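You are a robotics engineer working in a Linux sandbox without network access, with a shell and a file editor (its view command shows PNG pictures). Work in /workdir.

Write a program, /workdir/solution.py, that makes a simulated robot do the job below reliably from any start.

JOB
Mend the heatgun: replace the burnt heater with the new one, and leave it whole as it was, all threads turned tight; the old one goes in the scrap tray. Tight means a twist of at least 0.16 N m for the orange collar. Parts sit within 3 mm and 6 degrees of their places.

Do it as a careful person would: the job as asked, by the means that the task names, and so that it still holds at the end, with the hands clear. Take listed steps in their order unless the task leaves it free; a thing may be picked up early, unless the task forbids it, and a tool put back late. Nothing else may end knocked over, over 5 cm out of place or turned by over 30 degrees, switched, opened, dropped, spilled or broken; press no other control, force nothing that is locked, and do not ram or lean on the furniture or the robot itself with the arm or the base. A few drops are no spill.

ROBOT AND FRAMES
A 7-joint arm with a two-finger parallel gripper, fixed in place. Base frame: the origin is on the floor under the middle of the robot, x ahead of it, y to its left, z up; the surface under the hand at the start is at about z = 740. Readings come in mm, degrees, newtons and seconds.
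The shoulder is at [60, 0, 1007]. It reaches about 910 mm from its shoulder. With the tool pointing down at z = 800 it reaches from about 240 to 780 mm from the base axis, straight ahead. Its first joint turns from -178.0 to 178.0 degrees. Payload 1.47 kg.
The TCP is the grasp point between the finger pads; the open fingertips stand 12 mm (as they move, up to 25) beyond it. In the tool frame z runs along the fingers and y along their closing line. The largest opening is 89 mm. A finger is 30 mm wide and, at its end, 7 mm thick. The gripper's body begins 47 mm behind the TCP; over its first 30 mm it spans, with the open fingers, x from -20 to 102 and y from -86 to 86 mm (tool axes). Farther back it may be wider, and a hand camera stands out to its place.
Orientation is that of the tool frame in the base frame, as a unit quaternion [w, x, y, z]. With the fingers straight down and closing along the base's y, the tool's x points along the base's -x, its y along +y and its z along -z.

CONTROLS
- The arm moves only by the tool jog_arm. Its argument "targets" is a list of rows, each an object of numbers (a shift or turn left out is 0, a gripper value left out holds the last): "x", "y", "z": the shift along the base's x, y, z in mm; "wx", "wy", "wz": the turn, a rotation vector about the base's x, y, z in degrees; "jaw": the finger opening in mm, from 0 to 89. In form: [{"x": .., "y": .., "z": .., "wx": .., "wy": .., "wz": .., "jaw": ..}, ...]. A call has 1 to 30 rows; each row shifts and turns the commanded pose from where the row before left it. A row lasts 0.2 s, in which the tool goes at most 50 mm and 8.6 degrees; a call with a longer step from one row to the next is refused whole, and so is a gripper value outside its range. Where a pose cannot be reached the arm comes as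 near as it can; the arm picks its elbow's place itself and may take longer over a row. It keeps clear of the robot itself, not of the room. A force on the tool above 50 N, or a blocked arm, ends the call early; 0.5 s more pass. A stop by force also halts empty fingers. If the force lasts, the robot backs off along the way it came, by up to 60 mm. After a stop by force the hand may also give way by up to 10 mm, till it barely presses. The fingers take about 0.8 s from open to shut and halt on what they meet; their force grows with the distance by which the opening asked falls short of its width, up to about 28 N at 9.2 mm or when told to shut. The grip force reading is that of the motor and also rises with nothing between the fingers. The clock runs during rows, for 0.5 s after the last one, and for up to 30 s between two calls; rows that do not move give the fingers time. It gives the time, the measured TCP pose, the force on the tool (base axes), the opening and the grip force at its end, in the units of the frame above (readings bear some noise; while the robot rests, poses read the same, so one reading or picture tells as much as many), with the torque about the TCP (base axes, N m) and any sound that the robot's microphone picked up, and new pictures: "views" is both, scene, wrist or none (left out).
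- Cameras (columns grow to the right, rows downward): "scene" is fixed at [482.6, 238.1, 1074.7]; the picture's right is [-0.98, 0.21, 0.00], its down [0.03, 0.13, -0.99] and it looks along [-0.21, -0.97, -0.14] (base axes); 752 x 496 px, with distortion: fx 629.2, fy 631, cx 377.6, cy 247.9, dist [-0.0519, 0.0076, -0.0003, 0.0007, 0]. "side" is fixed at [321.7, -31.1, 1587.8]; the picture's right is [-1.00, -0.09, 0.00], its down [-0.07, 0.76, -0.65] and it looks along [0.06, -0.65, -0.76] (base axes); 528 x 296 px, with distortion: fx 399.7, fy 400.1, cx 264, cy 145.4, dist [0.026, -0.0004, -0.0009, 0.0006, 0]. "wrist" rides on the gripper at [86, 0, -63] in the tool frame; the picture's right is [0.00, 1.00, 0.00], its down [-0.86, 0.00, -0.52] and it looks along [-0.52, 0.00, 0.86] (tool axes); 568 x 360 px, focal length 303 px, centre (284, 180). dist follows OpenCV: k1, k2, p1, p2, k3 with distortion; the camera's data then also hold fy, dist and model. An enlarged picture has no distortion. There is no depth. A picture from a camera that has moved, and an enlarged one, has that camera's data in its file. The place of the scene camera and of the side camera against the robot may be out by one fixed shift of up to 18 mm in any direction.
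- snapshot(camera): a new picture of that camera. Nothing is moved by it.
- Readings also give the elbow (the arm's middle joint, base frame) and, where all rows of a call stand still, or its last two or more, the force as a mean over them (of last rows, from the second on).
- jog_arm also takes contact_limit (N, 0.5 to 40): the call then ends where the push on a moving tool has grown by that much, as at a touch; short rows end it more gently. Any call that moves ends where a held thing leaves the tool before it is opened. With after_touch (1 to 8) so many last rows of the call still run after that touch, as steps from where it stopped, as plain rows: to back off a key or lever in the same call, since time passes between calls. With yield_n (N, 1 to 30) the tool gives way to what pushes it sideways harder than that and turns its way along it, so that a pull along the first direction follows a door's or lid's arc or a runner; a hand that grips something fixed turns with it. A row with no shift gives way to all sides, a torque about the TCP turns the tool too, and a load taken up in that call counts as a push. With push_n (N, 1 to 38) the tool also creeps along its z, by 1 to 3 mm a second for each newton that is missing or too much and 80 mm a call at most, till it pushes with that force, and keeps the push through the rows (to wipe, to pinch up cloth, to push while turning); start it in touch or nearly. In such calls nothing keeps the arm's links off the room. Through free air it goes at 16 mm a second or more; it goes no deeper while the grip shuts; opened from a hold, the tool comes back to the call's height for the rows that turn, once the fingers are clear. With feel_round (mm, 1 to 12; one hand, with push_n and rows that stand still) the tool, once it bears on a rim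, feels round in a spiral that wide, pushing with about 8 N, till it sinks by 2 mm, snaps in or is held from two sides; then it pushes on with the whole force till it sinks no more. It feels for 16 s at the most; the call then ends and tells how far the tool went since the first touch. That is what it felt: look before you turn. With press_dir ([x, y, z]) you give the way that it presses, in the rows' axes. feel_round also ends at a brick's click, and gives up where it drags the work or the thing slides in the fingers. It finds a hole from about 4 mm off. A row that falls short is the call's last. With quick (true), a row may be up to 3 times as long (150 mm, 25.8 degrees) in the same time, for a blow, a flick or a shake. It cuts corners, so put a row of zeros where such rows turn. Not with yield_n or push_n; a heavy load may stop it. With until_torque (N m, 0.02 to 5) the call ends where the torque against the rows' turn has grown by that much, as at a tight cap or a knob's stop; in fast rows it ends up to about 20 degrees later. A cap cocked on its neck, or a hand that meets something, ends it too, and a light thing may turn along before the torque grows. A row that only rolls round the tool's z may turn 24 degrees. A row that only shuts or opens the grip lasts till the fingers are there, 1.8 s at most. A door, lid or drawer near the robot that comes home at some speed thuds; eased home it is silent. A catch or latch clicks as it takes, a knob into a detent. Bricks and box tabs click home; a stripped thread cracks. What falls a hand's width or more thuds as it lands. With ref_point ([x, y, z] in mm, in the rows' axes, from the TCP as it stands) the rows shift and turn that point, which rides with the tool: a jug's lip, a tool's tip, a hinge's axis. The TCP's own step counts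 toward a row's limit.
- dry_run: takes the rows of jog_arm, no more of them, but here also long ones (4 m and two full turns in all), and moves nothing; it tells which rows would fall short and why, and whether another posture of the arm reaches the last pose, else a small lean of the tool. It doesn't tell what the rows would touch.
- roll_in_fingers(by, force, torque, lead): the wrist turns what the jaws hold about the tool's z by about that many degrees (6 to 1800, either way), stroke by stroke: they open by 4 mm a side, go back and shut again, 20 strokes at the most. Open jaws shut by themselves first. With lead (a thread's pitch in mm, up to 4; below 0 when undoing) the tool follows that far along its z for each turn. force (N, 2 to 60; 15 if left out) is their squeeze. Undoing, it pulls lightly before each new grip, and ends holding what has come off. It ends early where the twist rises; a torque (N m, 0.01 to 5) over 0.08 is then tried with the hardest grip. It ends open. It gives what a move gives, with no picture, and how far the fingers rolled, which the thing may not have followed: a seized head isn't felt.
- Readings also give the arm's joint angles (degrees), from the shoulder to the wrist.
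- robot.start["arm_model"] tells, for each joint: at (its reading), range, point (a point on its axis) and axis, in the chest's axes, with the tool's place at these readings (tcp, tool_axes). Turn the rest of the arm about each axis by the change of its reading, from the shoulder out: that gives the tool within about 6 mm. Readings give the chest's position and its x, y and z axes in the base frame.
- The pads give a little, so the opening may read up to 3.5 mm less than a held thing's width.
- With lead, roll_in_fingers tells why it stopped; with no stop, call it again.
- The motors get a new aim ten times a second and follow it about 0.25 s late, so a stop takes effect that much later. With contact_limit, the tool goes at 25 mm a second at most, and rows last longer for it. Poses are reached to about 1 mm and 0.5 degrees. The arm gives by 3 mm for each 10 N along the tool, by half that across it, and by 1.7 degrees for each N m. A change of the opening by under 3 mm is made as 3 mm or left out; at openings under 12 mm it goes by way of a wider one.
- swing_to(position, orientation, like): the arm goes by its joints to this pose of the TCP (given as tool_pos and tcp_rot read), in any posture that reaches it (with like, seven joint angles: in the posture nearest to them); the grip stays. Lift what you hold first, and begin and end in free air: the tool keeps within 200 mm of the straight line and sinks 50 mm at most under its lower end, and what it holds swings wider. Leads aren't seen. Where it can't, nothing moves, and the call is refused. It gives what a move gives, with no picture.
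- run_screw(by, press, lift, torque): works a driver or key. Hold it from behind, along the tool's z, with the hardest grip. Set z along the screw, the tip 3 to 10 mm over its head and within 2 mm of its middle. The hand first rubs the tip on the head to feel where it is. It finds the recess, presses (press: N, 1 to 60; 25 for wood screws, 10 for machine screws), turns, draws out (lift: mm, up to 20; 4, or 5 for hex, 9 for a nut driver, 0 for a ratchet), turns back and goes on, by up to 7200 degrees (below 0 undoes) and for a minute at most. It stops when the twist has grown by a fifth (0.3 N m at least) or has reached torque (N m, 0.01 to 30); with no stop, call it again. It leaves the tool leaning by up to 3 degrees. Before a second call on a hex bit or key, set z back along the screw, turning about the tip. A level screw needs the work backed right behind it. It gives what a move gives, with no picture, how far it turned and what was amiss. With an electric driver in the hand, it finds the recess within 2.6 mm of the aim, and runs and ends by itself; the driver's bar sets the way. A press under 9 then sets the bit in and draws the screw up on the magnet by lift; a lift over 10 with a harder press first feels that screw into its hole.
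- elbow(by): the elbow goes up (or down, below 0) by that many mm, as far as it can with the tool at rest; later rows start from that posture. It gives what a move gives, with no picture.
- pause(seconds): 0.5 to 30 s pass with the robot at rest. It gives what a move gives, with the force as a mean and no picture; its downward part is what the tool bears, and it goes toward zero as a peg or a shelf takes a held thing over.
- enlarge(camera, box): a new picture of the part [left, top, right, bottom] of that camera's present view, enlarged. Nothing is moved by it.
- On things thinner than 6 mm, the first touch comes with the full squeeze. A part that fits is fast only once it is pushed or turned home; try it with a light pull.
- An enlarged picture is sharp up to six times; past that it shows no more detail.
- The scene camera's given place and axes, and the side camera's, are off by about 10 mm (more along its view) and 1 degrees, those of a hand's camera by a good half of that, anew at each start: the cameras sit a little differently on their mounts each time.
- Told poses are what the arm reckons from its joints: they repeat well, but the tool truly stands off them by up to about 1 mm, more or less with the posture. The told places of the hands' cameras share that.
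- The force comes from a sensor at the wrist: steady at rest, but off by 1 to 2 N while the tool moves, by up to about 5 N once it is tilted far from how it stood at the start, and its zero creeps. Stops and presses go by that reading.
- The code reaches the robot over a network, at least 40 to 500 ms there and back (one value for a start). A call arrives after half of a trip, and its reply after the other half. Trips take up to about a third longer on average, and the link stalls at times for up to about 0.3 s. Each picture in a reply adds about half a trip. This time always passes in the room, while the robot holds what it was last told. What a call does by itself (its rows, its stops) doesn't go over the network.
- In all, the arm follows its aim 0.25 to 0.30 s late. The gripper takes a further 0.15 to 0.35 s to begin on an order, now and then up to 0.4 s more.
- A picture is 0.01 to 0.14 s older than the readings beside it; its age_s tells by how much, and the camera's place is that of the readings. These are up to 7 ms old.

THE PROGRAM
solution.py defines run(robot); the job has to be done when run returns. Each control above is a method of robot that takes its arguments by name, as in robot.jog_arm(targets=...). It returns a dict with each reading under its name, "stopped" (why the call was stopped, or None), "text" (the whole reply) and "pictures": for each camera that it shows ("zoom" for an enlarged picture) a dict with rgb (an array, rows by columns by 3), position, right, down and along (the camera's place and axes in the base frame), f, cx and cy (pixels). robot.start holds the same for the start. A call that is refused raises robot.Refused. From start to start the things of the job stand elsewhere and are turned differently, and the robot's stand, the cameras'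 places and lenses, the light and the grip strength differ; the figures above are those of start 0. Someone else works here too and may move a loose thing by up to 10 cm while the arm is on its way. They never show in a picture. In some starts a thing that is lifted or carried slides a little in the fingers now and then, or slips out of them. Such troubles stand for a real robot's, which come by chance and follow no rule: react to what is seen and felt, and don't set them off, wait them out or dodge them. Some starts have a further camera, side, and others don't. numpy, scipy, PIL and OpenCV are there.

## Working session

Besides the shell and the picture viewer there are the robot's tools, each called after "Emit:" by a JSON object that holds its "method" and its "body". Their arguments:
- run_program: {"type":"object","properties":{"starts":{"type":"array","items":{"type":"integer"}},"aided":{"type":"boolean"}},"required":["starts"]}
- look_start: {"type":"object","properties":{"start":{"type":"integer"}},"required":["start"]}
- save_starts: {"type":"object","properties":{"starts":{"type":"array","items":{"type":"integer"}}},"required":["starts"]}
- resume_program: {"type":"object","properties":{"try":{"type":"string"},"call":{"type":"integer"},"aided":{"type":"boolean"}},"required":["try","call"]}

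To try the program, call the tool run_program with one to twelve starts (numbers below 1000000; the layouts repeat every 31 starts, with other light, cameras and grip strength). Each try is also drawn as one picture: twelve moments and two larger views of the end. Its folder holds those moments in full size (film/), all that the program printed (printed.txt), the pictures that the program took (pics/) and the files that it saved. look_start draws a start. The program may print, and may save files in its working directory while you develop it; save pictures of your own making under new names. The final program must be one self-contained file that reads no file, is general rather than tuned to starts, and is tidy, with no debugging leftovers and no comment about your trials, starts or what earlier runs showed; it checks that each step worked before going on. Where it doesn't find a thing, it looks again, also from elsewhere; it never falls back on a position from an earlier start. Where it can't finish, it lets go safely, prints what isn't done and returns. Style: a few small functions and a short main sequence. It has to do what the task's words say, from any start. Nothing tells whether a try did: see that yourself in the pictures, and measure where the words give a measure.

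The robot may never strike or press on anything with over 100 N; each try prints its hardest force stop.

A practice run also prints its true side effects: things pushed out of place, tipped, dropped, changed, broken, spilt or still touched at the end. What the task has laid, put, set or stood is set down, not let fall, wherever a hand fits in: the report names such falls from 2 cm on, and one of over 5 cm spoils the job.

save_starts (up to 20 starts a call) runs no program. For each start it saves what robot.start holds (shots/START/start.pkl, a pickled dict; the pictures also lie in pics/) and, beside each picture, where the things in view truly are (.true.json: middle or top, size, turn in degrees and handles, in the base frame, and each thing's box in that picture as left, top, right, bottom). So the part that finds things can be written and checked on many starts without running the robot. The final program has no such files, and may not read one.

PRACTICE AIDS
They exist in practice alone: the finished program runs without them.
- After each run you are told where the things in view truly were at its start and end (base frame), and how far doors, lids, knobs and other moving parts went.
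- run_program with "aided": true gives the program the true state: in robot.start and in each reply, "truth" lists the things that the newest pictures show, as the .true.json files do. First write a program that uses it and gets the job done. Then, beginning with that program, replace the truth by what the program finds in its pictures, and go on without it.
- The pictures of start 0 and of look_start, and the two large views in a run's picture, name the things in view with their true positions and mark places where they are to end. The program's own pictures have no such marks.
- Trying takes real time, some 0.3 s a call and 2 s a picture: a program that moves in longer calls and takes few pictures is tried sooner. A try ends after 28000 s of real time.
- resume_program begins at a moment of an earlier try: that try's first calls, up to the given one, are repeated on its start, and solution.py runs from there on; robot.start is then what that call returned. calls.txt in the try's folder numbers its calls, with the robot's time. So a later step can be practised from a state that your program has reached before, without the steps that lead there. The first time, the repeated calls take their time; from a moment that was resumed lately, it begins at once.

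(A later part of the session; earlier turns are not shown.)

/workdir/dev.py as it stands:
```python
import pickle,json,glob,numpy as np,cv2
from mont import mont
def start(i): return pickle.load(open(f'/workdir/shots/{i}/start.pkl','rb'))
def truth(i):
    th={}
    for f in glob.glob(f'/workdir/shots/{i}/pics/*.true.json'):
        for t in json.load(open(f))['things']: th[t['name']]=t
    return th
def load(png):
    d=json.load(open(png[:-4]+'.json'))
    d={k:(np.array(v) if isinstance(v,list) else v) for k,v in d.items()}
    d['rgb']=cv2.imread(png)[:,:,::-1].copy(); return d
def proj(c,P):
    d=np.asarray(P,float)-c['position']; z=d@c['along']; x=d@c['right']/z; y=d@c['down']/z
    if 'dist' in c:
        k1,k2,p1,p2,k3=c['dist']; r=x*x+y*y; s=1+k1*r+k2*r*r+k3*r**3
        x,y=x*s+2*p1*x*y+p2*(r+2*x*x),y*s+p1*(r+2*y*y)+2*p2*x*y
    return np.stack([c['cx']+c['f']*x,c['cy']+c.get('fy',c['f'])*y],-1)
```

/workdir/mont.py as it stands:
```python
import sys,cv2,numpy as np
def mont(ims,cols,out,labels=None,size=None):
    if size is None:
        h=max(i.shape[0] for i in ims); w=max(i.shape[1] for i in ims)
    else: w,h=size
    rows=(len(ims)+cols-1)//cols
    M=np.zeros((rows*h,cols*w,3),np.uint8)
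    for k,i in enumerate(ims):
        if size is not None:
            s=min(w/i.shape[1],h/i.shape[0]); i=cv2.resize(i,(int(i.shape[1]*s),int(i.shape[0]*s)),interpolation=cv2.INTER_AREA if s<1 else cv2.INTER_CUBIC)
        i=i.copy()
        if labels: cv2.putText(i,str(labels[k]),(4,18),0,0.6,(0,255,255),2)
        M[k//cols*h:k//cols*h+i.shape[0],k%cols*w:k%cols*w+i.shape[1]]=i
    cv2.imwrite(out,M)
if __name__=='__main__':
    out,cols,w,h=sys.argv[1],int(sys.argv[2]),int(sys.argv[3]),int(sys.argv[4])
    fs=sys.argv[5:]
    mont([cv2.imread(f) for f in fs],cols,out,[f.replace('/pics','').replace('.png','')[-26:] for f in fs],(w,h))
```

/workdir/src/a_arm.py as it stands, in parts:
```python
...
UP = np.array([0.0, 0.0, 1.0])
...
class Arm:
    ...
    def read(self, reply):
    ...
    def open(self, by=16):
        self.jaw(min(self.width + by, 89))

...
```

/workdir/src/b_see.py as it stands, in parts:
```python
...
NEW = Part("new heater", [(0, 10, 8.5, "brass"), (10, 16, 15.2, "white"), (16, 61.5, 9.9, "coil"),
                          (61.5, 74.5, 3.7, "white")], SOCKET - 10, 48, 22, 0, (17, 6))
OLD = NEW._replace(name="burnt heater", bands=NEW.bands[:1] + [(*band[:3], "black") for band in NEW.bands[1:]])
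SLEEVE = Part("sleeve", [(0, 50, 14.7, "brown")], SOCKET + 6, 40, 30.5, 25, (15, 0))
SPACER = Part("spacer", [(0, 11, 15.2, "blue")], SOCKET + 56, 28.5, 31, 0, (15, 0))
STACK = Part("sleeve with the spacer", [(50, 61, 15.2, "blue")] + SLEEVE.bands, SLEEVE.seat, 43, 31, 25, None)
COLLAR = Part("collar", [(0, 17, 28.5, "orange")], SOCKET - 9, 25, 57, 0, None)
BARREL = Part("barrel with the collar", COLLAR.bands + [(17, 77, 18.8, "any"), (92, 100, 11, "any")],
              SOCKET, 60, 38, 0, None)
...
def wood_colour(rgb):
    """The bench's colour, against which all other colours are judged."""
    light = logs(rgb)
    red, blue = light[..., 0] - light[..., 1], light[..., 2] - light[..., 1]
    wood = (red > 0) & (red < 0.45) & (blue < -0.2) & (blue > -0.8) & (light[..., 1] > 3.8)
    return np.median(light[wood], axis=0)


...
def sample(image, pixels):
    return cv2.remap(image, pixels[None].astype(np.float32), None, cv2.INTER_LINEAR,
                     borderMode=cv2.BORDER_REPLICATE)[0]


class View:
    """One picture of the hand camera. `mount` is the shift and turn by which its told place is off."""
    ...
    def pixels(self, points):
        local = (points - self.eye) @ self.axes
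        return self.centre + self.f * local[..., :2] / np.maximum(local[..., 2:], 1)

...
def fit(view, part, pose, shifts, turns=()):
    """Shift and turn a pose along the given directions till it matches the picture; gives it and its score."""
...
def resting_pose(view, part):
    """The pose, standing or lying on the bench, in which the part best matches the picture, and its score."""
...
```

```bash
cd /workdir && cat src/d_handle.py
```

```text
# ---------------------------------------------------------------- taking

def held_pose(job):
    return Pose(job.arm.tcp + job.arm.axes @ job.hold.foot, job.arm.axes @ job.hold.axis)


def set_hold(job, pose):
    arm = job.arm
    job.hold = Pose((pose.foot - arm.tcp) @ arm.axes, pose.axis @ arm.axes)


def close_on(job, part, pose, width):
    """Shut the fingers on a part; they must stop at its width."""
    arm = job.arm
    if abs(arm.jaw(part.jaw) - width + 1) > 3.5:
        arm.jaw(min(width + 18, 89))
        raise Trouble(f"the fingers did not close on the {part.name}")
    job.held, job.lain = part, None if standing(pose) else spin(-heading_of(pose.axis) * UP) @ arm.axes
    job.places.pop(part.name, None)
    closing = arm.axes[:, 1]
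    set_hold(job, Pose(pose.foot - closing * ((middle(part, pose) - arm.tcp) @ closing), pose.axis))


def let_go(job):
    """Open the fingers; a part that is not on the gun goes on the map."""
    part, pose, job.held = job.held, held_pose(job), None
    if np.linalg.norm((pose.foot - job.gun)[:2]) > 20:
        job.places[part.name] = part, pose
    job.arm.open()


def check_hold(job):
    """See whether the part has slid along its axis in the fingers, and allow for that."""
    part, (foot, axis) = LIFTED if job.held is BARREL else job.held, held_pose(job)
    score = matcher(job.look(middle(job.held, Pose(foot, axis)), 55), part, job.arm.tcp, 1.5)
    scores = [score(Pose(foot - slide * axis, axis)) for slide in range(36)]
    if np.argmax(scores) > 3 and max(scores) > max(1.12 * scores[0], 0.7 * MATCH):
        set_hold(job, Pose(foot - np.argmax(scores) * axis, axis))


def take_upright(job, part, foot):
    """Come down on a standing part and grip it."""
    arm = job.arm
    arm.go(at(foot, arm.p[2]), jaw=part.width + 18)
    if not arm.move(foot + part.grip * UP, step=5, contact_limit=6):
        raise Trouble(f"the fingers met the {part.name} too early")
    arm.settle(foot + part.grip * UP)
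    close_on(job, part, Pose(foot, UP), part.width)


def look_again(job, part, pose):
    """The pose of a part on the bench as seen from close by."""
    pose, score = fit(job.look(middle(part, pose), 60), part, pose, FLAT, [] if standing(pose) else [UP])
    if score < 0.8 * MATCH:
        raise Trouble(f"the {part.name} is not where it was")
    return pose


def lying_grasp(job, part, pose, cost, turn, lean, raised):
    """The option of taking a lying part, turned so far from its axis, with the fingertips just clear of the bench."""
    heading = heading_of(pose.axis) + turn
    R, lengthwise = aim(heading, lean), 45 < abs(turn) < 135
    width = length(part) if lengthwise else part.width
    pad = np.array([[x, 0, fingertip(width) - z] for x in range(-15, 16, 3) for z in range(0, 30, 2)]) @ R.T
    tips = pad[pad[:, 2] < pad[:, 2].min() + 12].mean(axis=0)
    centre = pose.foot + (0.5 if lengthwise else 0.57) * length(part) * pose.axis
    p = at(centre - tips, TABLE + 2.5 + raised - pad[:, 2].min())
    twist = abs(wrap(heading - job.arm.bearing(p)))
    return cost + raised / 2 + twist / 60, p, R, min(width + 18, 89), width, (cost, turn, lean, raised)


ANY_GRASP = [(lean / 20 + abs(skew) / 4 + 2 * (turn % 180 > 0), turn + skew, lean)
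             for turn in (0, 90, 180, -90) for skew in (0, -7, 7, -14, 14)[:3 if turn % 180 else 5]
             for lean in range(0, 56, 5)]


def plan_grasp(job, part, pose, upending):
    """The best way to take a lying part, or None; upending, it must be the one that stands it up from the side."""
    grasps = [(0, 0, SIDE - 90 - part.lying[1])] if upending else ANY_GRASP
    return choose(job, [lying_grasp(job, part, pose, *grasp, raised) for grasp in grasps for raised in (0, 4.5)], part)


def pick_up(job, part, pose, upending=False):
    """Take a part that stands or lies on the bench."""
    arm = job.arm
    if standing(pose):
        arm.travel(pose.foot + (length(part) + 45) * UP, aim(arm.bearing(pose.foot), TOP), jaw=70)
        return take_upright(job, part, look_again(job, part, pose).foot)
    plan = plan_grasp(job, part, pose, upending)
    if plan is None:
        raise Trouble(f"the {part.name} cannot be reached")
    arm.travel(approach(*plan[1:3]), plan[2], jaw=89)
    pose = look_again(job, part, pose)
    _, p, R, opening, width, (_, turn, _, _) = lying_grasp(job, part, pose, *plan[-1])
    arm.go(approach(p, R), R, jaw=opening)
    if not arm.move(p, step=4, contact_limit=5) and arm.tcp[2] > p[2] + 4:
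        raise Trouble(f"the fingers met the {part.name} too early")
    axis = spin((turn - 90 * round(turn / 90)) * UP) @ pose.axis   # the closing fingers square it
    close_on(job, part, Pose(middle(part, pose) - length(part) / 2 * axis, axis), width)


def fetch(job, part):
    """Get a part from the bench into a grip that holds it foot down; a lying one is laid out anew if need be."""
    arm = job.arm
    for _ in range(3):
        pose = find(job, part)
        if standing(pose) or plan_grasp(job, part, pose, True):
            return pick_up(job, part, pose, True)
        pick_up(job, part, pose)
        spots = [free_spot(job, 85, arm.polar(arm.bearing(job.gun) + turn, 440, TABLE)) for turn in (0, -20, 20)]
        put_down(job, [way for centre in spots for way in ways_down(job, centre, 60)
                       if plan_grasp(job, part, way[1], True)])
    raise Trouble(f"the {part.name} could not be turned upright")


# ---------------------------------------------------------------- placing

def tool_for(job, target, R):
    """The tool's pose, turned as little from R as may be, that brings the held part to the target pose."""
    axis = R @ job.hold.axis
    turn = np.cross(axis, target.axis)
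    R = spin(np.degrees(np.arctan2(np.linalg.norm(turn), axis @ target.axis)) * unit(turn + 1e-9)) @ R
    return target.foot - R @ job.hold.foot, R


def bring(job, ways, clearance):
    """Carry the held part to above its pose in the best of the ways (cost, pose, R); gives that pose."""
    arm = job.arm
    best = choose(job, [(cost, *tool_for(job, pose, R), arm.width + 16, pose) for cost, pose, R in ways])
    if best is None:
        raise Trouble(f"there is no way to place the {job.held.name}")
    _, p, R, _, target = best
    arm.travel(approach(p + clearance * UP, R), R)
    check_hold(job)
    arm.go(target.foot + clearance * UP - R @ job.hold.foot, step=15)
    return target


def lower(job, z, limit, beyond=30):
    """Lower the held part till it touches, at the height z or so far beyond; gives how far above z it stopped."""
    arm = job.arm
    end = arm.tcp[2] + z - held_pose(job).foot[2]
    if arm.p[2] < end + 12 or arm.move(at(arm.p, end + 10), step=5, contact_limit=limit):
        arm.move(at(arm.p, end - beyond), step=2, contact_limit=limit)
    return arm.tcp[2] - end


def ways_down(job, centre, spread=180):
    """The ways (cost, pose, R) to put the held part down on a point. A heater held upright is laid over."""
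    part, ways = job.held, []
    for off in range(-spread, spread + 1, 15):
        cost, heading = abs(off) / 30, job.arm.bearing(centre) + off
        if job.lain is not None:
            ways.append((cost, lying(part, centre, heading), spin(heading * UP) @ job.lain))
        elif part in (OLD, NEW):
            for lean in (60, 50, 40, 30):
                foot = centre + 33 * level(heading) + 8.5 * np.sin(np.radians(lean)) * UP
                ways.append((cost - lean / 8, Pose(foot, -aim(heading, lean)[:, 2]), aim(heading, TOP + lean)))
        else:
            ways.append((cost, Pose(centre, UP), aim(heading, TOP)))
    return ways


def put_down(job, ways, check=None):
    """Put the held part down in the best of the ways, and let go once it bears."""
    target = bring(job, ways, 25)
    if check:
        check(job)
    if lower(job, target.foot[2], 3) > 15:
        raise Trouble(f"something is in the way of the {job.held.name}")
    let_go(job)


def set_aside(job):
    arm = job.arm
    put_down(job, ways_down(job, free_spot(job, 80, arm.polar(arm.bearing(job.gun) + 18, 560, TABLE))))


def over_gun(job, foot, clearance):
    """Carry the held part to above a point of the gun, foot down."""
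    lean, bearing = TOP if job.lain is None else SIDE, job.arm.bearing(foot)
    bring(job, [(abs(off), Pose(foot, UP), aim(bearing + off, lean)) for off in range(-45, 46, 15)], clearance)


SEARCH = [(0, 0), (-1.2, 0), (1.2, 0), (0, 1.2), (0, -1.2), (-2.4, 0), (2.4, 0), (1.5, 1.5), (-1.5, -1.5),
          (1.5, -1.5), (-1.5, 1.5), (0, 2.4), (0, -2.4), (-3.6, 0), (3.6, 0), (0, 3.6), (0, -3.6)]


def feel_down(job, foot, limit, slack, beyond):
    """Lower the held part till its foot is at a point; where it is stopped short, try a little to each side."""
    arm = job.arm
    frame = spin(arm.bearing(foot) * UP)[:, :2]
    for number, offset in enumerate(SEARCH):
        if number % 6 == 3:
            check_hold(job)
        arm.settle(at(foot + frame @ offset - arm.axes @ job.hold.foot, arm.tcp[2]))
        if lower(job, foot[2], limit, beyond) < slack:
            return
        arm.move(arm.p + 3 * UP)
    raise Trouble(f"the {job.held.name} does not go down")


def press(job, force):
    """Push down, giving way sideways, till the push is that hard or something snaps home."""
    arm = job.arm
    rest, bottom = arm.force, arm.tcp[2] - 14
    for _ in range(30):
        push = arm.force - rest
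        if push[2] > force or arm.tcp[2] < bottom or not arm.move(arm.p + at(0.3 * push, -2)):
            break
        if "snap" in str(arm.heard):
            break
    arm.move(arm.tcp, step=4)


def holds_fast(job):
    """Pull lightly on what the fingers hold till it either resists or follows, and come back."""
    arm = job.arm
    start, height, rest = arm.p, arm.tcp[2], arm.force[2]
    for pull in (3.5, 6, 8.5, 11):
        arm.move(start + pull * UP, step=2)
        follows = arm.tcp[2] > height + 2
        if follows or rest - arm.force[2] > 3:
            break
    arm.move(start, step=2)
    return not follows
```

```bash
cd /workdir && cat src/e_steps.py; cat ex/h.py; cat mk.sh sum.sh show.sh ed.py
```

```text
# ---------------------------------------------------------------- the collar

def collar_pose(job, turn, back=8):
    R = aim(job.arm.bearing(job.gun) + turn, SIDE)
    return at(job.gun, SOCKET + 10.5) - back * R[:, 2], R


def stroke(job, start, end, rise=(0, 0), **guards):
    """Swing the hand round the gun's axis; gives the turn at which it stopped."""
    count = int(abs(end - start) / 7.6) + 1
    poses = [collar_pose(job, turn) for turn in np.linspace(start, end, count + 1)[1:]]
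    job.arm.follow([(p + z * UP, R) for (p, R), z in zip(poses, np.linspace(*rise, count))], **guards)
    return wrap(heading_of(job.arm.R[:, 1]) + 90 - job.arm.bearing(job.gun))


def collar_height(job):
    """How far the collar stands above its tight place, as seen from beside the gun."""
    arm = job.arm
    sideways = level(arm.bearing(job.gun) + 90)
    pose, score = fit(job.look(job.gun, 50), COLLAR, Pose(job.gun - 6 * UP, UP), [sideways, UP])
    if score < MATCH:
        raise Trouble("the collar is not on the gun")
    return pose.foot[2] - COLLAR.seat


def reach_collar(job):
    arm = job.arm
    p, R = collar_pose(job, 0, 95)
    arm.travel(p + 20 * UP, R, jaw=74)
    if not arm.move(collar_pose(job, 0)[0], step=5, contact_limit=8):
        raise Trouble("the fingers met the gun beside the collar")


def leave_collar(job, turn):
    job.arm.jaw(74)
    stroke(job, turn, 0)
    job.arm.go(collar_pose(job, 0, 95)[0] + 20 * UP, step=15)


def grip_collar(job, jaw=0):
    if abs(job.arm.jaw(jaw) - COLLAR.width) > 3.5:
        raise Trouble("the fingers did not close on the collar")


def unscrew_collar(job):
    """Turn the collar, a quarter turn at a time, till it lifts freely."""
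    reach_collar(job)
    turn = 0
    for _ in range(30):
        turn = stroke(job, turn, -45)
        grip_collar(job)
        turn = stroke(job, turn, 45, (0, 0.5))
        if not holds_fast(job):
            return leave_collar(job, turn)
        job.arm.jaw(74)
    raise Trouble("the collar does not come loose")


def twist(job, turn):
    """Turn the collar on by single degrees till the twist is firm; gives the twist and the hand's turn."""
    arm = job.arm
    turn = stroke(job, turn, 15)
    grip_collar(job)
    rest = arm.torque[2]
    for _ in range(12):
        turn = stroke(job, turn, turn - 1)
        if arm.torque[2] - rest > FIRM:
            break
    return arm.torque[2] - rest, turn


def tighten_collar(job):
    """Run the collar down with a light grip, which slips before the thread is strained, and make it tight."""
    arm = job.arm
    reach_collar(job)
    turn = 0
    for _ in range(36):
        turn = stroke(job, turn, 45)
        grip_collar(job, COLLAR.width - 5)
        turn = stroke(job, turn, -45, (-1, -1.5), until_torque=0.55)
        stopped, loaded = arm.stopped, arm.torque[2]
        arm.jaw(74)
        if stopped or loaded - arm.torque[2] > 0.15:
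            torque, turn = twist(job, turn)
            if torque > FIRM:
                leave_collar(job, turn)
                if collar_height(job) > 3:
                    unscrew_collar(job)
                    raise Trouble("the collar jammed before it was down")
                return print(f"The collar is tight: {torque:.2f} N m.")
            arm.jaw(74)
    raise Trouble("the collar does not get tight")


# ---------------------------------------------------------------- the steps

def find_the_work(job):
    job.gun = find_gun(job)
    calibrate(job)
    survey(job)
    spot(job, NEW, job.overlook(job.on_gun(np.array(150), np.array(20)), 450))


def lift_off(job):
    """Draw the held part straight up, clear of the gun."""
    arm = job.arm
    if not arm.move(arm.p + (SOCKET + 85 - job.held.seat) * UP, step=5, contact_limit=12):
        part = job.held
        lower(job, part.seat, 4)
        let_go(job)
        raise Trouble(f"the {part.name} does not come off")


def take_off(job, part):
    take_upright(job, part, seated(job, part).foot)
    lift_off(job)
    set_aside(job)


def strip_gun(job):
    """Stand all that covers the heater on the bench."""
    while (part := outermost(job)[0]) is not OLD:
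        if part in (None, NEW):
            raise Trouble("the parts on the gun are not made out")
        take_off(job, part)


def pull_old_heater(job):
    arm = job.arm
    take_upright(job, OLD, seated(job, OLD).foot - 4 * UP)
    set_hold(job, seated(job, OLD))
    start = arm.tcp[2]
    while arm.tcp[2] < start + 6 and arm.p[2] < start + 36 and arm.move(arm.p + 3 * UP):
        pass
    arm.move(arm.tcp)
    if holds_fast(job):
        let_go(job)
        raise Trouble("the burnt heater is still in its socket")
    lift_off(job)


def check_tray(job):
    floor = job.heights() == TABLE + 4
    if (floor & seen_as(job, job.look(), ["wood"])).sum() > 0.1 * floor.sum():
        raise Trouble("the scrap tray is not where it was")


def scrap_old_heater(job):
    if outermost(job)[0] is OLD:
        pull_old_heater(job)
    for _ in range(3):
        if job.held:
            put_down(job, ways_down(job, find_tray(job)), check_tray)
        find_tray(job)
        pose = find(job, OLD)
        if cv2.pointPolygonTest(job.tray, middle(OLD, pose)[:2].tolist(), True) > 8:
            return
        pick_up(job, OLD, pose)
    raise Trouble("the burnt heater does not stay in the tray")


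def plug_in(job):
    """Stand the new heater in the socket's mouth."""
    fetch(job, NEW)
    over_gun(job, job.gun, 12)
    check_hold(job)
    job.arm.settle(tool_for(job, Pose(job.gun + 6 * UP, UP), job.arm.R)[0])
    lower(job, SOCKET, 2, 5)
    press(job, 12)
    if held_pose(job).foot[2] > SOCKET - 2:
        raise Trouble("the new heater does not enter the socket")
    let_go(job)


def fit_new_heater(job):
    arm = job.arm
    if outermost(job)[0] is not NEW:
        plug_in(job)
        if outermost(job)[0] is not NEW:
            raise Trouble("the new heater is not on the gun")
    take_upright(job, NEW, seated(job, NEW).foot + 5 * UP)
    press(job, 42)
    if not holds_fast(job):
        raise Trouble("the new heater is not fast")
    arm.settle(at(job.gun, arm.tcp[2]))
    let_go(job)


def put_on(job, part, under):
    """Fetch a part and lower it onto the gun, first over the top that is seen there and then along the axis."""
    fetch(job, part)
    entry = at(under.foot, SOCKET + (58 if part is SPACER else 38))
    over_gun(job, entry, SOCKET + 87 - entry[2])
    feel_down(job, entry, 4, 3, 0)
    feel_down(job, seated(job, part).foot, 7, 8 if part is BARREL else 5, 10)
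    let_go(job)


def cover_heater(job):
    """Put the sleeve, the spacer and the barrel back; each is seen to sit before the next one follows."""
    for _ in range(6):
        top, pose = outermost(job)
        if top is BARREL:
            return
        if top is SPACER:
            take_off(job, SPACER)
        elif top is NEW:
            put_on(job, STACK if STACK.name in job.places else SLEEVE, pose)
        elif top in (SLEEVE, STACK):
            put_on(job, SPACER if top is SLEEVE else BARREL, pose)
    raise Trouble("the parts do not sit on the gun as they should")


STEPS = [("find the gun", find_the_work),
         ("unscrew the collar", unscrew_collar),
         ("take the barrel, the sleeve and the spacer off", strip_gun),
         ("put the burnt heater in the scrap tray", scrap_old_heater),
         ("fit the new heater", fit_new_heater),
         ("put the sleeve, the spacer and the barrel back", cover_heater),
         ("tighten the collar", tighten_collar)]


def free_hand(job):
    """After a mishap: set aside what is still held, or look for where it fell, and back away."""
    arm, part = job.arm, job.held
    if part and arm.jaw(part.jaw) > part.jaw + 2:
        return set_aside(job)
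    job.held = None
    arm.open()
    arm.rise()
    if part:
        view = job.overlook(held_pose(job).foot, 480)
        for piece in (SLEEVE, SPACER) if part is STACK else (part,):
            spot(job, piece, view)


def persevere(job, step):
    """Do a step, with a few fresh tries; False if it stays undone."""
    for tries in range(6):
        try:
            if tries:
                free_hand(job)
            if tries < 5:
                step(job)
                return True
        except Trouble as trouble:
            print(f"Trouble: {trouble}.")
    return False


def run(robot):
    job = Job(robot)
    for number, (_, step) in enumerate(STEPS):
        if not persevere(job, step):
            return print(f"Not done: {'; '.join(name for name, _ in STEPS[number:])}.")
    job.arm.rise()
    print("The heatgun is mended.")


# ======== development harness
import pickle as _pk, traceback as _tb, sys as _sys
np.set_printoptions(precision=1,suppress=True,linewidth=200)
_out=open('out.txt','w'); _S=dict(n=0,truth={},t=0,job=None,pic=0)
def _log(*a): print(*a,file=_out,flush=True)
class _Spy:
    def __init__(s,r): s._r=r; s.start=r.start; s.Refused=r.Refused
    def __getattr__(s,n):
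        f=getattr(s._r,n)
        def g(**k):
            _S['n']+=1
            try: r=f(**k)
            except s.Refused as e: _log('   #%d %s REFUSED %s'%(_S['n'],n,e)); raise
            if r.get('truth'):
                _S['now']={t['name']:t for t in r['truth']}; _S['truth'].update(_S['now'])
            if 'time_s' in r:
                _S['t']=r['time_s']; fr=_sys._getframe(1); names=[]
                while fr and len(names)<3:
                    nm=fr.f_code.co_name
                    if nm not in ('follow','<genexpr>','move','go','w','<lambda>'): names.append(nm)
                    fr=fr.f_back
                _log('   #%d %.0fs %s p%s F%s Tz%.2f w%.1f q%s %s %s %s'%(_S['n'],r['time_s'],'<'.join(names[:2]),np.array(r['tool_pos']),np.array(r['wrist_force']),r['ft_torque'][2],r['grip_width'],str([round(q) for q in r['joint angles']]).replace(' ',''),('STOP '+r['stopped'][:110]) if r['stopped'] else '',('HEARD '+str(r['heard'])) if r.get('heard') else '',r.get('hardest press of base, trunk or arm so far','')))
            return r
        return g
_TN={'new heater':'heater','burnt heater':'burnt heater','collar':'orange collar','sleeve with the spacer':'brown sleeve','barrel with the collar':'steel barrel','sleeve':'brown sleeve','spacer':'blue spacer','barrel':'steel barrel'}
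_fit=fit
def fit(view,part,pose,*a,**k):
    p,s=_fit(view,part,pose,*a,**k); t=_S.get('now',{}).get(_TN.get(part.name)); e=''
    if t:
        c=p.foot+t['size'][2]/2*p.axis; e='ERR %s tilt %.1f/%s'%(c-t['centre'],np.degrees(np.arccos(p.axis[2])),t['tilt'])
    im=view.picture['rgb'][:,:,::-1].copy()
    for c,px,n,sp in outline(view,part,p):
        for q in px[::2]: cv2.circle(im,(int(q[0]*16),int(q[1]*16)),12,(0,255,0),-1,cv2.LINE_AA,4)
    _S['pic']+=1; cv2.imwrite('fit%03d.jpg'%_S['pic'],im)
    _log('  fit%03d #%d %s %s s%.2f foot%s moved%s turn%.1f %s'%(_S['pic'],_S['n'],_sys._getframe(1).f_code.co_name,part.name,s,p.foot,p.foot-pose.foot,np.degrees(np.arccos(min(1,p.axis@pose.axis))),e))
    return p,s
_outermost=outermost
def outermost(job):
    r=_outermost(job); _log('  outermost',r[0] and (r[0].name,r[1].foot-job.gun)); return r
_choose=choose
def choose(job,options,without=None):
    b=_choose(job,options,without)
    if len(options)!=2 or _sys._getframe(2).f_code.co_name=='pick_up': _log('  choose',len(options),b and ('%.1f'%b[0],b[1],'head %.0f lean %.0f'%(wrap(heading_of(b[2][:,1])+90-job.arm.bearing(b[1])),np.degrees(np.arctan2(b[2][2,0],-b[2][2,2]))),b[3:5]))
    return b
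_T=Trouble.__init__
def _ti(s,*a): _log('TROUBLE',type(s).__name__,*a); _T(s,*a)
Trouble.__init__=_ti
def _wrap(name,f):
    def w(job):
        _S['job']=job; _log('STEP',name,'call',_S['n'],'t',_S['t']); f(job)
        if name.startswith('find'):
            _log('  gun',job.gun,'mount',job.mount,'handle %.0f'%job.handle,'tray',job.tray is not None and job.tray.mean(0))
            cv2.imwrite('map.png',np.dstack([job.bare*120,np.clip((job.heights()-TABLE)*3,0,255),job.board*.9])[::-1].astype(np.uint8))
        _log('  state',_S['n'],{k:(v['centre'],v['tilt']) for k,v in _S['truth'].items() if 'centre' in v and k!='leaflet'})
    return name,w
STEPS=[_wrap(*s) for s in STEPS]
_run=run
def run(robot):
    try: _run(_Spy(robot))
    except Exception: _log(_tb.format_exc()); print('CRASH',_tb.format_exc()[-300:])

_check_hold=check_hold
def check_hold(job):
    old=job.hold; _check_hold(job); held=held_pose(job)
    t=_S.get('now',{}).get(_TN.get(job.held.name)); e=''
    if t: e='ERR %s tilt %.1f/%s'%(held.foot+t['size'][2]/2*held.axis-t['centre'],np.degrees(np.arccos(held.axis[2])),t['tilt'])
    _log('  check_hold','SLID %.0f'%np.linalg.norm(old.foot-job.hold.foot) if old is not job.hold else '',job.held.name,e)
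cd /workdir; cat src/[a-e]_*.py $1 > solution.py; python3 -m py_compile solution.py
# sum.sh runs... : what is worth a look in each run
for d in "$@"; do echo "== $d  lowers $(grep -c 'lower<feel_down.*STOP' $d/out.txt)"
grep -h "TROUBLE\|SLID\|REFUSED\|thud\|crack\|blocked\|passed its limit\|left the tool\|Traceback${X:+\|$X}" $d/out.txt | sed 's/q\[[-0-9,]*\]//; s/  */ /g' | cut -c1-${W:-170}
done
# show.sh run [pattern]: condensed log
cut -c1-${W:-170} $1/out.txt | grep -v "stroke<unscrew\|jaw<grip_collar\|holds_fast<unscrew\|jaw<unscrew\|rise<travel\|swing<\|  state\|travel<" | sed 's/q\[[-0-9,]*\]//; s/  */ /g'
import re
def sub(f,a,b):
    f='/workdir/src/'+f if '/' not in f else f
    s=open(f).read(); assert s.count(a)==1,(f,a,s.count(a)); open(f,'w').write(s.replace(a,b))
def subfn(f,name,new):
    f='/workdir/src/'+f if '/' not in f else f
    s=open(f).read(); i=s.index('\ndef %s('%name)+1; j=re.search(r'\n\n\n|\n*\Z',s[i:]).start()+i
    open(f,'w').write(s[:i]+new.strip('\n')+s[j:])
```

View /workdir/v/m1.png

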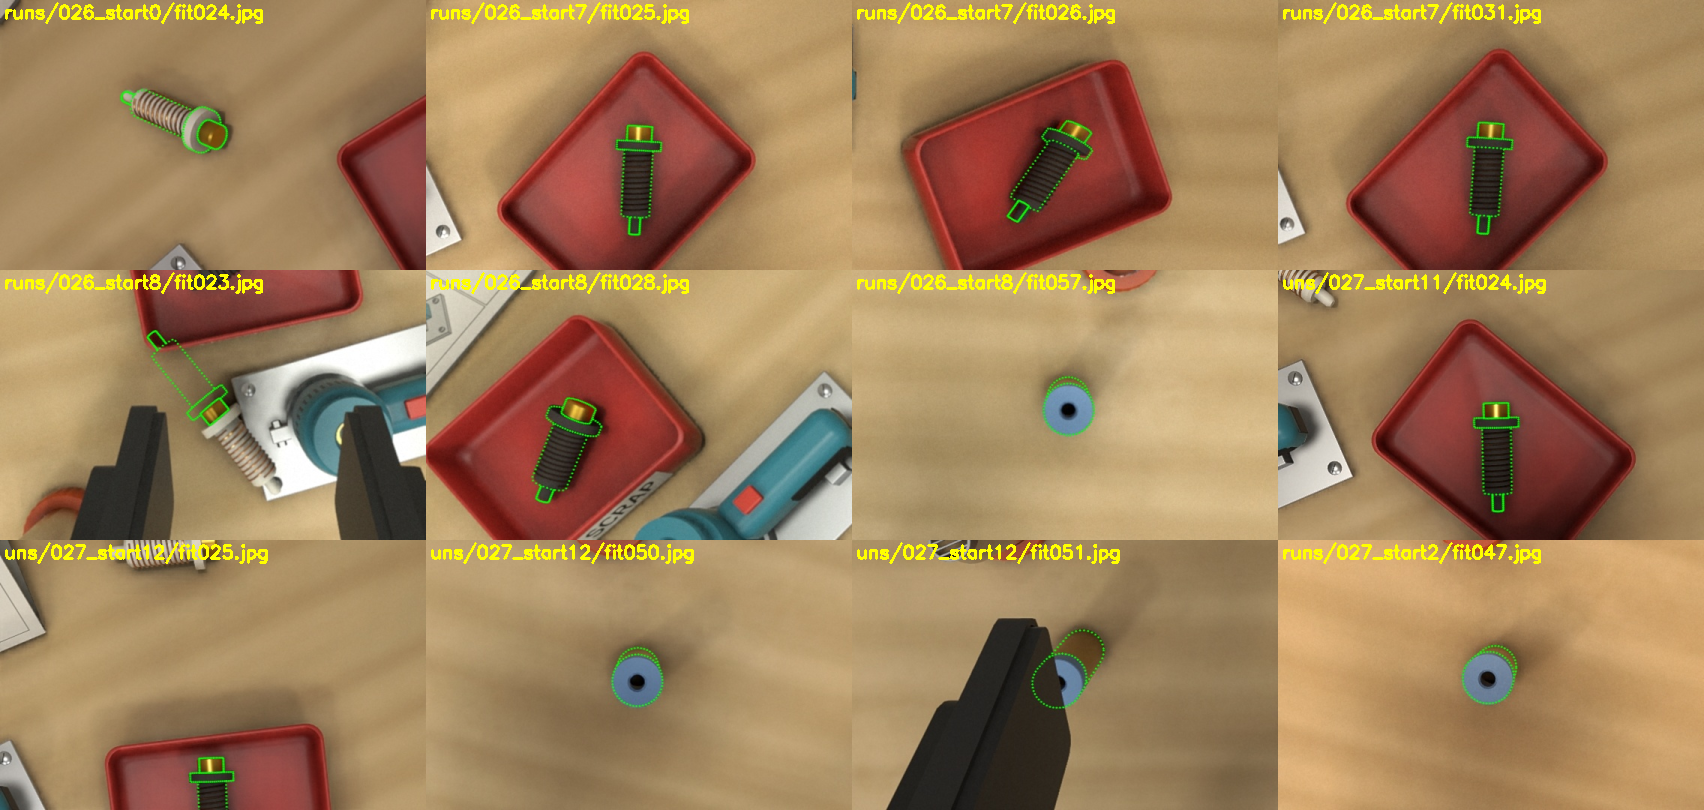

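```bash
cd /workdir && ls runs | tail -20; ls runs/027_start1 | head -30; ls runs/027_start1/pics | head -50; cat off.py; grep -h "burnt heater s" runs/02[67]*/out.txt | cut -c1-150
```

```text
017_start3
017_start4
017_start5
018_start5
019_start5
020_start5
021_start4
022_start1
023_start3
024_start4
025_start0
026_start0
026_start7
026_start8
027_start1
027_start10
027_start11
027_start12
027_start2
027_start9
calls.txt
film
film.png
fit001.jpg
fit002.jpg
fit003.jpg
fit004.jpg
fit005.jpg
fit006.jpg
fit007.jpg
fit008.jpg
fit009.jpg
fit010.jpg
fit011.jpg
fit012.jpg
fit013.jpg
fit014.jpg
fit015.jpg
fit016.jpg
fit017.jpg
fit018.jpg
fit019.jpg
fit020.jpg
fit021.jpg
fit022.jpg
fit023.jpg
fit024.jpg
fit025.jpg
fit026.jpg
fit027.jpg
000_scene.json
000_scene.png
000_side.json
000_side.png
000_wrist.json
000_wrist.png
005_wrist.json
005_wrist.png
006_zoom.json
006_zoom.png
008_zoom.json
008_zoom.png
011_zoom.json
011_zoom.png
013_zoom.json
013_zoom.png
016_zoom.json
016_zoom.png
018_zoom.json
018_zoom.png
021_zoom.json
021_zoom.png
023_zoom.json
023_zoom.png
026_zoom.json
026_zoom.png
029_wrist.json
029_wrist.png
033_wrist.json
033_wrist.png
036_wrist.json
036_wrist.png
037_zoom.json
037_zoom.png
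148_zoom.json
148_zoom.png
159_zoom.json
159_zoom.png
169_zoom.json
169_zoom.png
183_zoom.json
183_zoom.png
193_zoom.json
193_zoom.png
195_zoom.json
195_zoom.png
215_wrist.json
215_wrist.png
219_zoom.json
219_zoom.png
import json,glob,time,re
from dev import *
np.set_printoptions(precision=2,suppress=True,linewidth=170)
import os
for f in sorted(glob.glob('/workdir/src/[a-e]_*.py')): exec(open(f).read())
def dataset(d):
    log=json.load(open(d+'/log.json')); fs=[f for f in sorted(glob.glob(d+'/pics/*.png')) if '/000_' not in f]; out={}
    for e in log:
        e['wide']=load(fs.pop(0)); e['z']=load(fs.pop(0)) if e['zoom'] else None; out[e['tag']]=e
    return out
def draw(view,part,pose,im=None,col=(0,255,0)):
    im=view.picture['rgb'][:,:,::-1].copy() if im is None else im
    for c,p,n,s in outline(view,part,pose):
        for q in p[::2]: cv2.circle(im,(int(round(q[0]*16)),int(round(q[1]*16))),12,col,-1,cv2.LINE_AA,4)
    return im
DIRS=[os.path.dirname(f) for f in sorted(glob.glob('/workdir/runs/01[34]_*/log.json'))]
  fit018 #152 outermost burnt heater s0.61 foot[ 381.8 -507.6  818. ] moved[ 0.2 -0.4  0. ] turn0.0 ERR [ 1.8  0.4 -0.5] tilt 0.0/0
  fit023 #154 outermost burnt heater s0.58 foot[ 381.8 -507.7  818. ] moved[ 0.2 -0.5  0. ] turn0.0 ERR [ 1.8  0.3 -0.5] tilt 0.0/0
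  fit024 #192 resting_pose burnt heater s0.19 foot[ 289.8 -708.8  757. ] moved[-0.2 -0.1  0. ] turn1.0 ERR [205.1 -53.9  -3.9] tilt 96.0/96
  fit025 #193 resting_pose burnt heater s0.38 foot[ 127.2 -704.1  757. ] moved[2.4 1.6 0. ] turn0.6 ERR [ 1.1 -0.4 -3.9] tilt 96.0/96
  fit030 #196 outermost burnt heater s0.11 foot[ 377.5 -500.7  818. ] moved[-4.1  6.5  0. ] turn0.0 ERR [257.5 166.3  98.5] tilt 0.0/96
  fit040 #254 outermost burnt heater s0.01 foot[ 382.2 -508.   818. ] moved[ 0.6 -0.8  0. ] turn0.0 
  fit046 #270 outermost burnt heater s0.01 foot[ 382.7 -509.1  818. ] moved[ 1.2 -1.9  0. ] turn0.0 
  fit018 #158 outermost burnt heater s0.37 foot[507.7 451.  818. ] moved[ 0.3 -0.1  0. ] turn0.0 ERR [-0.3  0.  -0.5] tilt 0.0/0
  fit023 #160 outermost burnt heater s0.45 foot[507.6 451.1 818. ] moved[ 0.2 -0.   0. ] turn0.0 ERR [-0.4  0.1 -0.5] tilt 0.0/0
  fit024 #193 resting_pose burnt heater s0.11 foot[741.5 412.2 757. ] moved[-0.2  0.2  0. ] turn1.4 ERR [ 52.1 202.1  -3.9] tilt 96.0/96
  fit025 #194 resting_pose burnt heater s0.19 foot[689.2 233.6 757. ] moved[-1.7  3.2  0. ] turn7.8 ERR [-0.3  0.2 -3.9] tilt 96.0/96
  fit026 #198 resting_pose burnt heater s0.26 foot[690.8 230.7 757. ] moved[-2.  -1.1  0. ] turn4.3 ERR [ 0.7 -0.5 -3.9] tilt 96.0/96
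  fit027 #199 resting_pose burnt heater s0.06 foot[229.4 455.6 757. ] moved[-2.1 -1.1  0. ] turn0.7 ERR [-461.3  240.5   -3.9] tilt 96.0/96
  fit028 #200 resting_pose burnt heater s0.04 foot[229.3 455.5 757. ] moved[ 1.  -1.3  0. ] turn0.3 ERR [-461.4  226.8   -3.9] tilt 96.0/96
  fit029 #204 resting_pose burnt heater s0.06 foot[218.8 458.  757. ] moved[-7.1  4.3  0. ] turn0.4 ERR [-467.4  254.8   -3.9] tilt 96.0/96
  fit030 #205 resting_pose burnt heater s0.09 foot[741.  411.5 757. ] moved[0.2 0.1 0. ] turn2.8 ERR [ 53.9 206.5  -3.9] tilt 96.0/96
  fit031 #206 resting_pose burnt heater s0.28 foot[689.  234.7 757. ] moved[-2.   4.4  0. ] turn9.2 ERR [-0.2  0.4 -3.9] tilt 96.0/96
  fit036 #209 outermost burnt heater s0.09 foot[497.5 448.2 818. ] moved[-9.9 -2.9  0. ] turn0.0 ERR [-156.5  226.2   98.5] tilt 0.0/96
  fit046 #268 outermost burnt heater s0.01 foot[508.5 451.  818. ] moved[ 1.1 -0.1  0. ] turn0.0 ERR [-145.5  229.    98.5] tilt 0.0/96
  fit052 #291 outermost burnt heater s0.00 foot[507.4 451.1 818. ] moved[0. 0. 0.] turn0.0 ERR [-146.6  229.1   98.5] tilt 0.0/96
  fit017 #156 outermost burnt heater s0.52 foot[ 309.6 -578.7  818. ] moved[ 0.4 -0.7  0. ] turn0.0 ERR [-0.4 -0.7 -0.5] tilt 0.0/0
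  fit022 #158 outermost burnt heater s0.51 foot[ 309.5 -578.9  818. ] moved[ 0.3 -0.8  0. ] turn0.0 ERR [-0.5 -0.9 -0.5] tilt 0.0/0
  fit023 #194 resting_pose burnt heater s0.22 foot[ 378.  -541.9  757. ] moved[0.4 0.3 0. ] turn1.1 ERR [-10.2  87.7  -3.9] tilt 96.0/96
  fit024 #195 resting_pose burnt heater s0.10 foot[ 409.  -669.5  757. ] moved[-2.8  0.2  0. ] turn1.5 ERR [-19.5 -63.4  -3.9] tilt 96.0/96
  fit025 #199 resting_pose burnt heater s0.04 foot[ 382. -340.  757.] moved[-1.2  1.4  0. ] turn3.1 ERR [-26.3 337.3  -3.9] tilt 96.0/96
  fit026 #200 resting_pose burnt heater s0.04 foot[ 385.  -340.4  757. ] moved[0.4 0.9 0. ] turn0.8 ERR [-38.5 339.8  -3.9] tilt 96.0/96
  fit027 #204 resting_pose burnt heater s0.06 foot[ 383.8 -332.4  757. ] moved[5.1 3.5 0. ] turn1.4 ERR [-11.2 335.3  -3.9] tilt 96.0/96
  fit028 #205 resting_pose burnt heater s0.31 foot[ 407.  -675.4  757. ] moved[-2.4  0.3  0. ] turn8.0 ERR [ 1.5  0.6 -3.9] tilt 96.0/96
  fit033 #208 outermost burnt heater s0.09 foot[ 306.1 -570.   818. ] moved[-3.  8.  0.] turn0.0 ERR [-116.9   73.    98.5] tilt 0.0/96
  fit049 #284 outermost burnt heater s0.01 foot[ 309.4 -579.   818. ] moved[ 0.2 -0.9  0. ] turn0.0 
  fit055 #308 outermost burnt heater s0.00 foot[ 310.  -579.9  818. ] moved[ 0.8 -1.9  0. ] turn0.0 
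  fit018 #159 outermost burnt heater s0.56 foot[ 379.7 -579.4  818. ] moved[ 0.  -1.4  0. ] turn0.0 ERR [-0.3 -1.4 -0.5] tilt 0.0/0
  fit023 #161 outermost burnt heater s0.60 foot[ 379.5 -578.8  818. ] moved[-0.2 -0.8  0. ] turn0.0 ERR [-0.5 -0.8 -0.5] tilt 0.0/0
  fit024 #197 resting_pose burnt heater s0.07 foot[ 498.3 -492.2  757. ] moved[ 5.3 -1.4  0. ] turn1.1 ERR [349.3 169.5  -3.9] tilt 96.0/96
  fit025 #198 resting_pose burnt heater s0.39 foot[ 172.2 -666.   757. ] moved[-3.9  0.   0. ] turn2.0 ERR [ 0.  -0.1 -3.9] tilt 96.0/96
  fit030 #201 outermost burnt heater s0.11 foot[ 378.  -569.4  818. ] moved[-1.7  8.6  0. ] turn0.0 ERR [211.   59.6  98.5] tilt 0.0/96
  fit042 #262 outermost burnt heater s0.03 foot[ 379.2 -579.4  818. ] moved[-0.5 -1.4  0. ] turn0.0 ERR [212.2  49.6  98.5] tilt 0.0/96
  fit048 #286 outermost burnt heater s0.02 foot[ 380.  -580.2  818. ] moved[ 0.3 -2.2  0. ] turn0.0 ERR [213.   48.8  98.5] tilt 0.0/96
  fit018 #155 outermost burnt heater s0.42 foot[190.6 628.6 818. ] moved[0.1 0.7 0. ] turn0.0 ERR [ 0.6  0.6 -0.5] tilt 0.0/0
  fit023 #157 outermost burnt heater s0.49 foot[190.4 628.3 818. ] moved[-0.1  0.4  0. ] turn0.0 ERR [ 0.4  0.3 -0.5] tilt 0.0/0
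  fit024 #195 resting_pose burnt heater s0.34 foot[479.  577.1 757. ] moved[-0.3 -0.9  0. ] turn2.9 ERR [ 0.7 -0.2 -3.9] tilt 96.0/96
  fit029 #198 outermost burnt heater s0.09 foot[187.4 619.1 818. ] moved[-3.1 -8.8  0. ] turn0.0 ERR [-270.6   73.1   98.5] tilt 0.0/96
  fit040 #258 outermost burnt heater s0.01 foot[190.8 628.9 818. ] moved[0.2 1.  0. ] turn0.0 ERR [-267.2   82.9   98.5] tilt 0.0/96
  fit046 #279 outermost burnt heater s0.00 foot[191.3 629.9 818. ] moved[0.8 2.  0. ] turn0.0 ERR [-266.7   83.9   98.5] tilt 0.0/96
  fit018 #158 outermost burnt heater s0.64 foot[507.9 450.7 818. ] moved[ 0.3 -0.1  0. ] turn0.0 ERR [-0.1 -0.3 -0.5] tilt 0.0/0
  fit023 #160 outermost burnt heater s0.51 foot[508.2 450.5 818. ] moved[ 0.6 -0.3  0. ] turn0.0 ERR [ 0.2 -0.5 -0.5] tilt 0.0/0
  fit024 #197 resting_pose burnt heater s0.30 foot[656.4 249.4 757. ] moved[-1.7  3.9  0. ] turn3.4 ERR [ 0.2 -0.4 -3.9] tilt 96.0/96
  fit029 #200 outermost burnt heater s0.11 foot[502.4 445.6 818. ] moved[-5.2 -5.2  0. ] turn0.0 ERR [-119.6  210.6   98.5] tilt 0.0/96
  fit043 #264 outermost burnt heater s0.02 foot[508.6 450.9 818. ] moved[1.  0.1 0. ] turn0.0 ERR [-113.4  215.9   98.5] tilt 0.0/96
  fit049 #288 outermost burnt heater s0.00 foot[509.1 451.7 818. ] moved[1.5 0.9 0. ] turn0.0 ERR [-112.9  216.7   98.5] tilt 0.0/96
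  fit018 #158 outermost burnt heater s0.55 foot[ 90.6 627.5 818. ] moved[-0.1  0.4  0. ] turn0.0 ERR [ 0.6 -0.5 -0.5] tilt 0.0/0
  fit023 #160 outermost burnt heater s0.44 foot[ 90.9 627.4 818. ] moved[0.2 0.3 0. ] turn0.0 ERR [ 0.9 -0.6 -0.5] tilt 0.0/0
  fit024 #198 resting_pose burnt heater s0.06 foot[-27.4 454.4 757. ] moved[9.1 4.7 0. ] turn1.9 ERR [-397.9 -114.4   -3.9] tilt 96.0/96
  fit025 #199 resting_pose burnt heater s0.28 foot[349.  594.9 757. ] moved[-2.9  0.9  0. ] turn5.8 ERR [-0.3 -0.1 -3.9] tilt 96.0/96
  fit030 #202 outermost burnt heater s0.09 foot[ 87.3 618.  818. ] moved[-3.4 -9.   0. ] turn0.0 ERR [-246.7   57.    98.5] tilt 0.0/96
  fit042 #261 outermost burnt heater s0.02 foot[ 91.6 627.6 818. ] moved[0.9 0.5 0. ] turn0.0 ERR [-242.4   66.6   98.5] tilt 0.0/96
  fit048 #281 outermost burnt heater s0.01 foot[ 91.8 628.8 818. ] moved[1.1 1.7 0. ] turn0.0 ERR [-242.2   67.8   98.5] tilt 0.0/96
  fit018 #156 outermost burnt heater s0.60 foot[ 40.1 628.  818. ] moved[0.2 0.5 0. ] turn0.0 ERR [ 0.1 -0.  -0.5] tilt 0.0/0
  fit023 #158 outermost burnt heater s0.61 foot[ 40. 628. 818.] moved[0.  0.5 0. ] turn0.0 ERR [-0.  -0.  -0.5] tilt 0.0/0
  fit024 #199 resting_pose burnt heater s0.08 foot[-66.  446.1 757. ] moved[-5.   0.6  0. ] turn0.8 ERR [-304.   -83.    -3.9] tilt 96.0/96
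  fit025 #200 resting_pose burnt heater s0.45 foot[223.7 541.1 757. ] moved[ 3.5 -1.8  0. ] turn9.8 ERR [-0.9 -1.2 -3.9] tilt 96.0/96
  fit030 #203 outermost burnt heater s0.09 foot[ 37.3 621.  818. ] moved[-2.7 -6.5  0. ] turn0.0 ERR [-168.7  111.    98.5] tilt 0.0/96
  fit039 #242 outermost burnt heater s0.02 foot[ 40.8 628.7 818. ] moved[0.8 1.2 0. ] turn0.0 ERR [-165.2  118.7   98.5] tilt 0.0/96
  fit045 #267 outermost burnt heater s0.02 foot[ 41.4 629.8 818. ] moved[1.4 2.4 0. ] turn0.0 ERR [-164.6  119.8   98.5] tilt 0.0/96
  fit018 #150 outermost burnt heater s0.63 foot[190.5 628.6 818. ] moved[0.3 0.6 0. ] turn0.0 ERR [ 0.5  0.6 -0.5] tilt 0.0/0
  fit023 #152 outermost burnt heater s0.56 foot[190.4 628.6 818. ] moved[0.3 0.6 0. ] turn0.0 ERR [ 0.4  0.6 -0.5] tilt 0.0/0
  fit024 #186 resting_pose burnt heater s0.07 foot[269.1 711.9 757. ] moved[1.  4.1 0. ] turn2.3 ERR [-124.9  185.3   -3.9] tilt 96.0/96
  fit025 #187 resting_pose burnt heater s0.32 foot[425.5 581.2 757. ] moved[-4.3 -0.5  0. ] turn2.7 ERR [ 0.3 -0.1 -3.9] tilt 96.0/96
  fit030 #190 outermost burnt heater s0.09 foot[184.5 621.2 818. ] moved[-5.7 -6.8  0. ] turn0.0 ERR [-242.5   77.2   98.5] tilt 0.0/96
  fit043 #251 outermost burnt heater s0.02 foot[190.7 628.7 818. ] moved[0.5 0.7 0. ] turn0.0 ERR [-236.3   84.7   98.5] tilt 0.0/96
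  fit049 #280 outermost burnt heater s0.01 foot[191.1 630.3 818. ] moved[1.  2.2 0. ] turn0.0 ERR [-235.9   86.3   98.5] tilt 0.0/96
```

```bash
cd /workdir && cat dev.py | head -40; cat > rp.py <<'EOF'
# replay of the fits of earlier runs with the present sources
import re,glob,os,sys
from dev import *
np.set_printoptions(precision=2,suppress=True,linewidth=190)
for f in sorted(glob.glob('/workdir/src/[a-e]_*.py')): exec(open(f).read())
PARTS={p.name:p for p in (NEW,OLD,SLEEVE,SPACER,STACK,COLLAR,BARREL)}
def vec(s): return np.array([float(x) for x in s.split()])
def fits(d):
    t=open(d+'/out.txt').read()
    m=re.search(r'  gun \[(.*?)\] mount \[(.*?)\]',t); gun,mount=vec(m[1]),vec(m[2])
    wood=wood_colour(load(sorted(f for f in glob.glob(d+'/pics/*_wrist.png') if '/000_' not in f)[0])['rgb'])
    for m in re.finditer(r'  fit(\d+) #(\d+) (\S+) (.*?) s(\d\.\d\d) foot\[(.*?)\] moved\[(.*?)\] turn\S+ (?:ERR \[(.*?)\])?',t[t.index('  gun ['):] if 0 else t):
        if m[3] in ('find_gun','calibrate'): continue
        pic=glob.glob(d+'/pics/%03d_zoom.png'%int(m[2]))
        if not pic: continue
        yield dict(d=d,no=m[1],call=int(m[2]),by=m[3],part=PARTS[m[4]],s=float(m[5]),foot=vec(m[6]),start=vec(m[6])-vec(m[7]),err=None if m[8] is None else vec(m[8]),gun=gun,view=lambda pic=pic[0]:View(load(pic),wood,mount))
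EOF
cat > t15.py <<'EOF'
from rp import *
for d in sorted(glob.glob('runs/02[67]*')):
    for f in fits(d):
        if f['part'] is OLD and f['by']=='resting_pose' and np.linalg.norm(f['err'][:2])<3:
            v=f['view'](); pose,s=resting_pose(v,OLD)
            out=[]
            for b in OLD.bands:
                px=v.pixels(pose.foot+np.linspace(b[0]+2,b[1]-2,6)[:,None]*pose.axis)
                out.append('%s L%.2f r%.2f b%.2f sat%.2f'%(b[3][:2],np.median(sample(v.light,px)),np.median(sample(v.tone[...,0].copy(),px)),np.median(sample(v.tone[...,1].copy(),px)),np.median(sample(v.sat,px))))
            side=np.cross(pose.axis,UP); px=v.pixels(np.array([pose.foot+h*pose.axis+k*side for h in (30,45,60) for k in (-16,16)]))
            print(d[5:],f['no'],'%.2f'%s,' | '.join(out),'| tray L%.2f r%.2f'%(np.median(sample(v.light,px)),np.median(sample(v.tone[...,0].copy(),px))))
EOF
python3 t15.py
```

```text
import pickle,json,glob,numpy as np,cv2
from mont import mont
def start(i): return pickle.load(open(f'/workdir/shots/{i}/start.pkl','rb'))
def truth(i):
    th={}
    for f in glob.glob(f'/workdir/shots/{i}/pics/*.true.json'):
        for t in json.load(open(f))['things']: th[t['name']]=t
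    return th
def load(png):
    d=json.load(open(png[:-4]+'.json'))
    d={k:(np.array(v) if isinstance(v,list) else v) for k,v in d.items()}
    d['rgb']=cv2.imread(png)[:,:,::-1].copy(); return d
def proj(c,P):
    d=np.asarray(P,float)-c['position']; z=d@c['along']; x=d@c['right']/z; y=d@c['down']/z
    if 'dist' in c:
        k1,k2,p1,p2,k3=c['dist']; r=x*x+y*y; s=1+k1*r+k2*r*r+k3*r**3
        x,y=x*s+2*p1*x*y+p2*(r+2*x*x),y*s+p1*(r+2*y*y)+2*p2*x*y
    return np.stack([c['cx']+c['f']*x,c['cy']+c.get('fy',c['f'])*y],-1)Traceback (most recent call last):
  File "/workdir/t15.py", line 8, in <module>
    px=v.pixels(pose.foot+np.linspace(b[0]+2,b[1]-2,6)[:,None]*pose.axis)
                ^^^^^^^^^
AttributeError: 'NoneType' object has no attribute 'foot'
```

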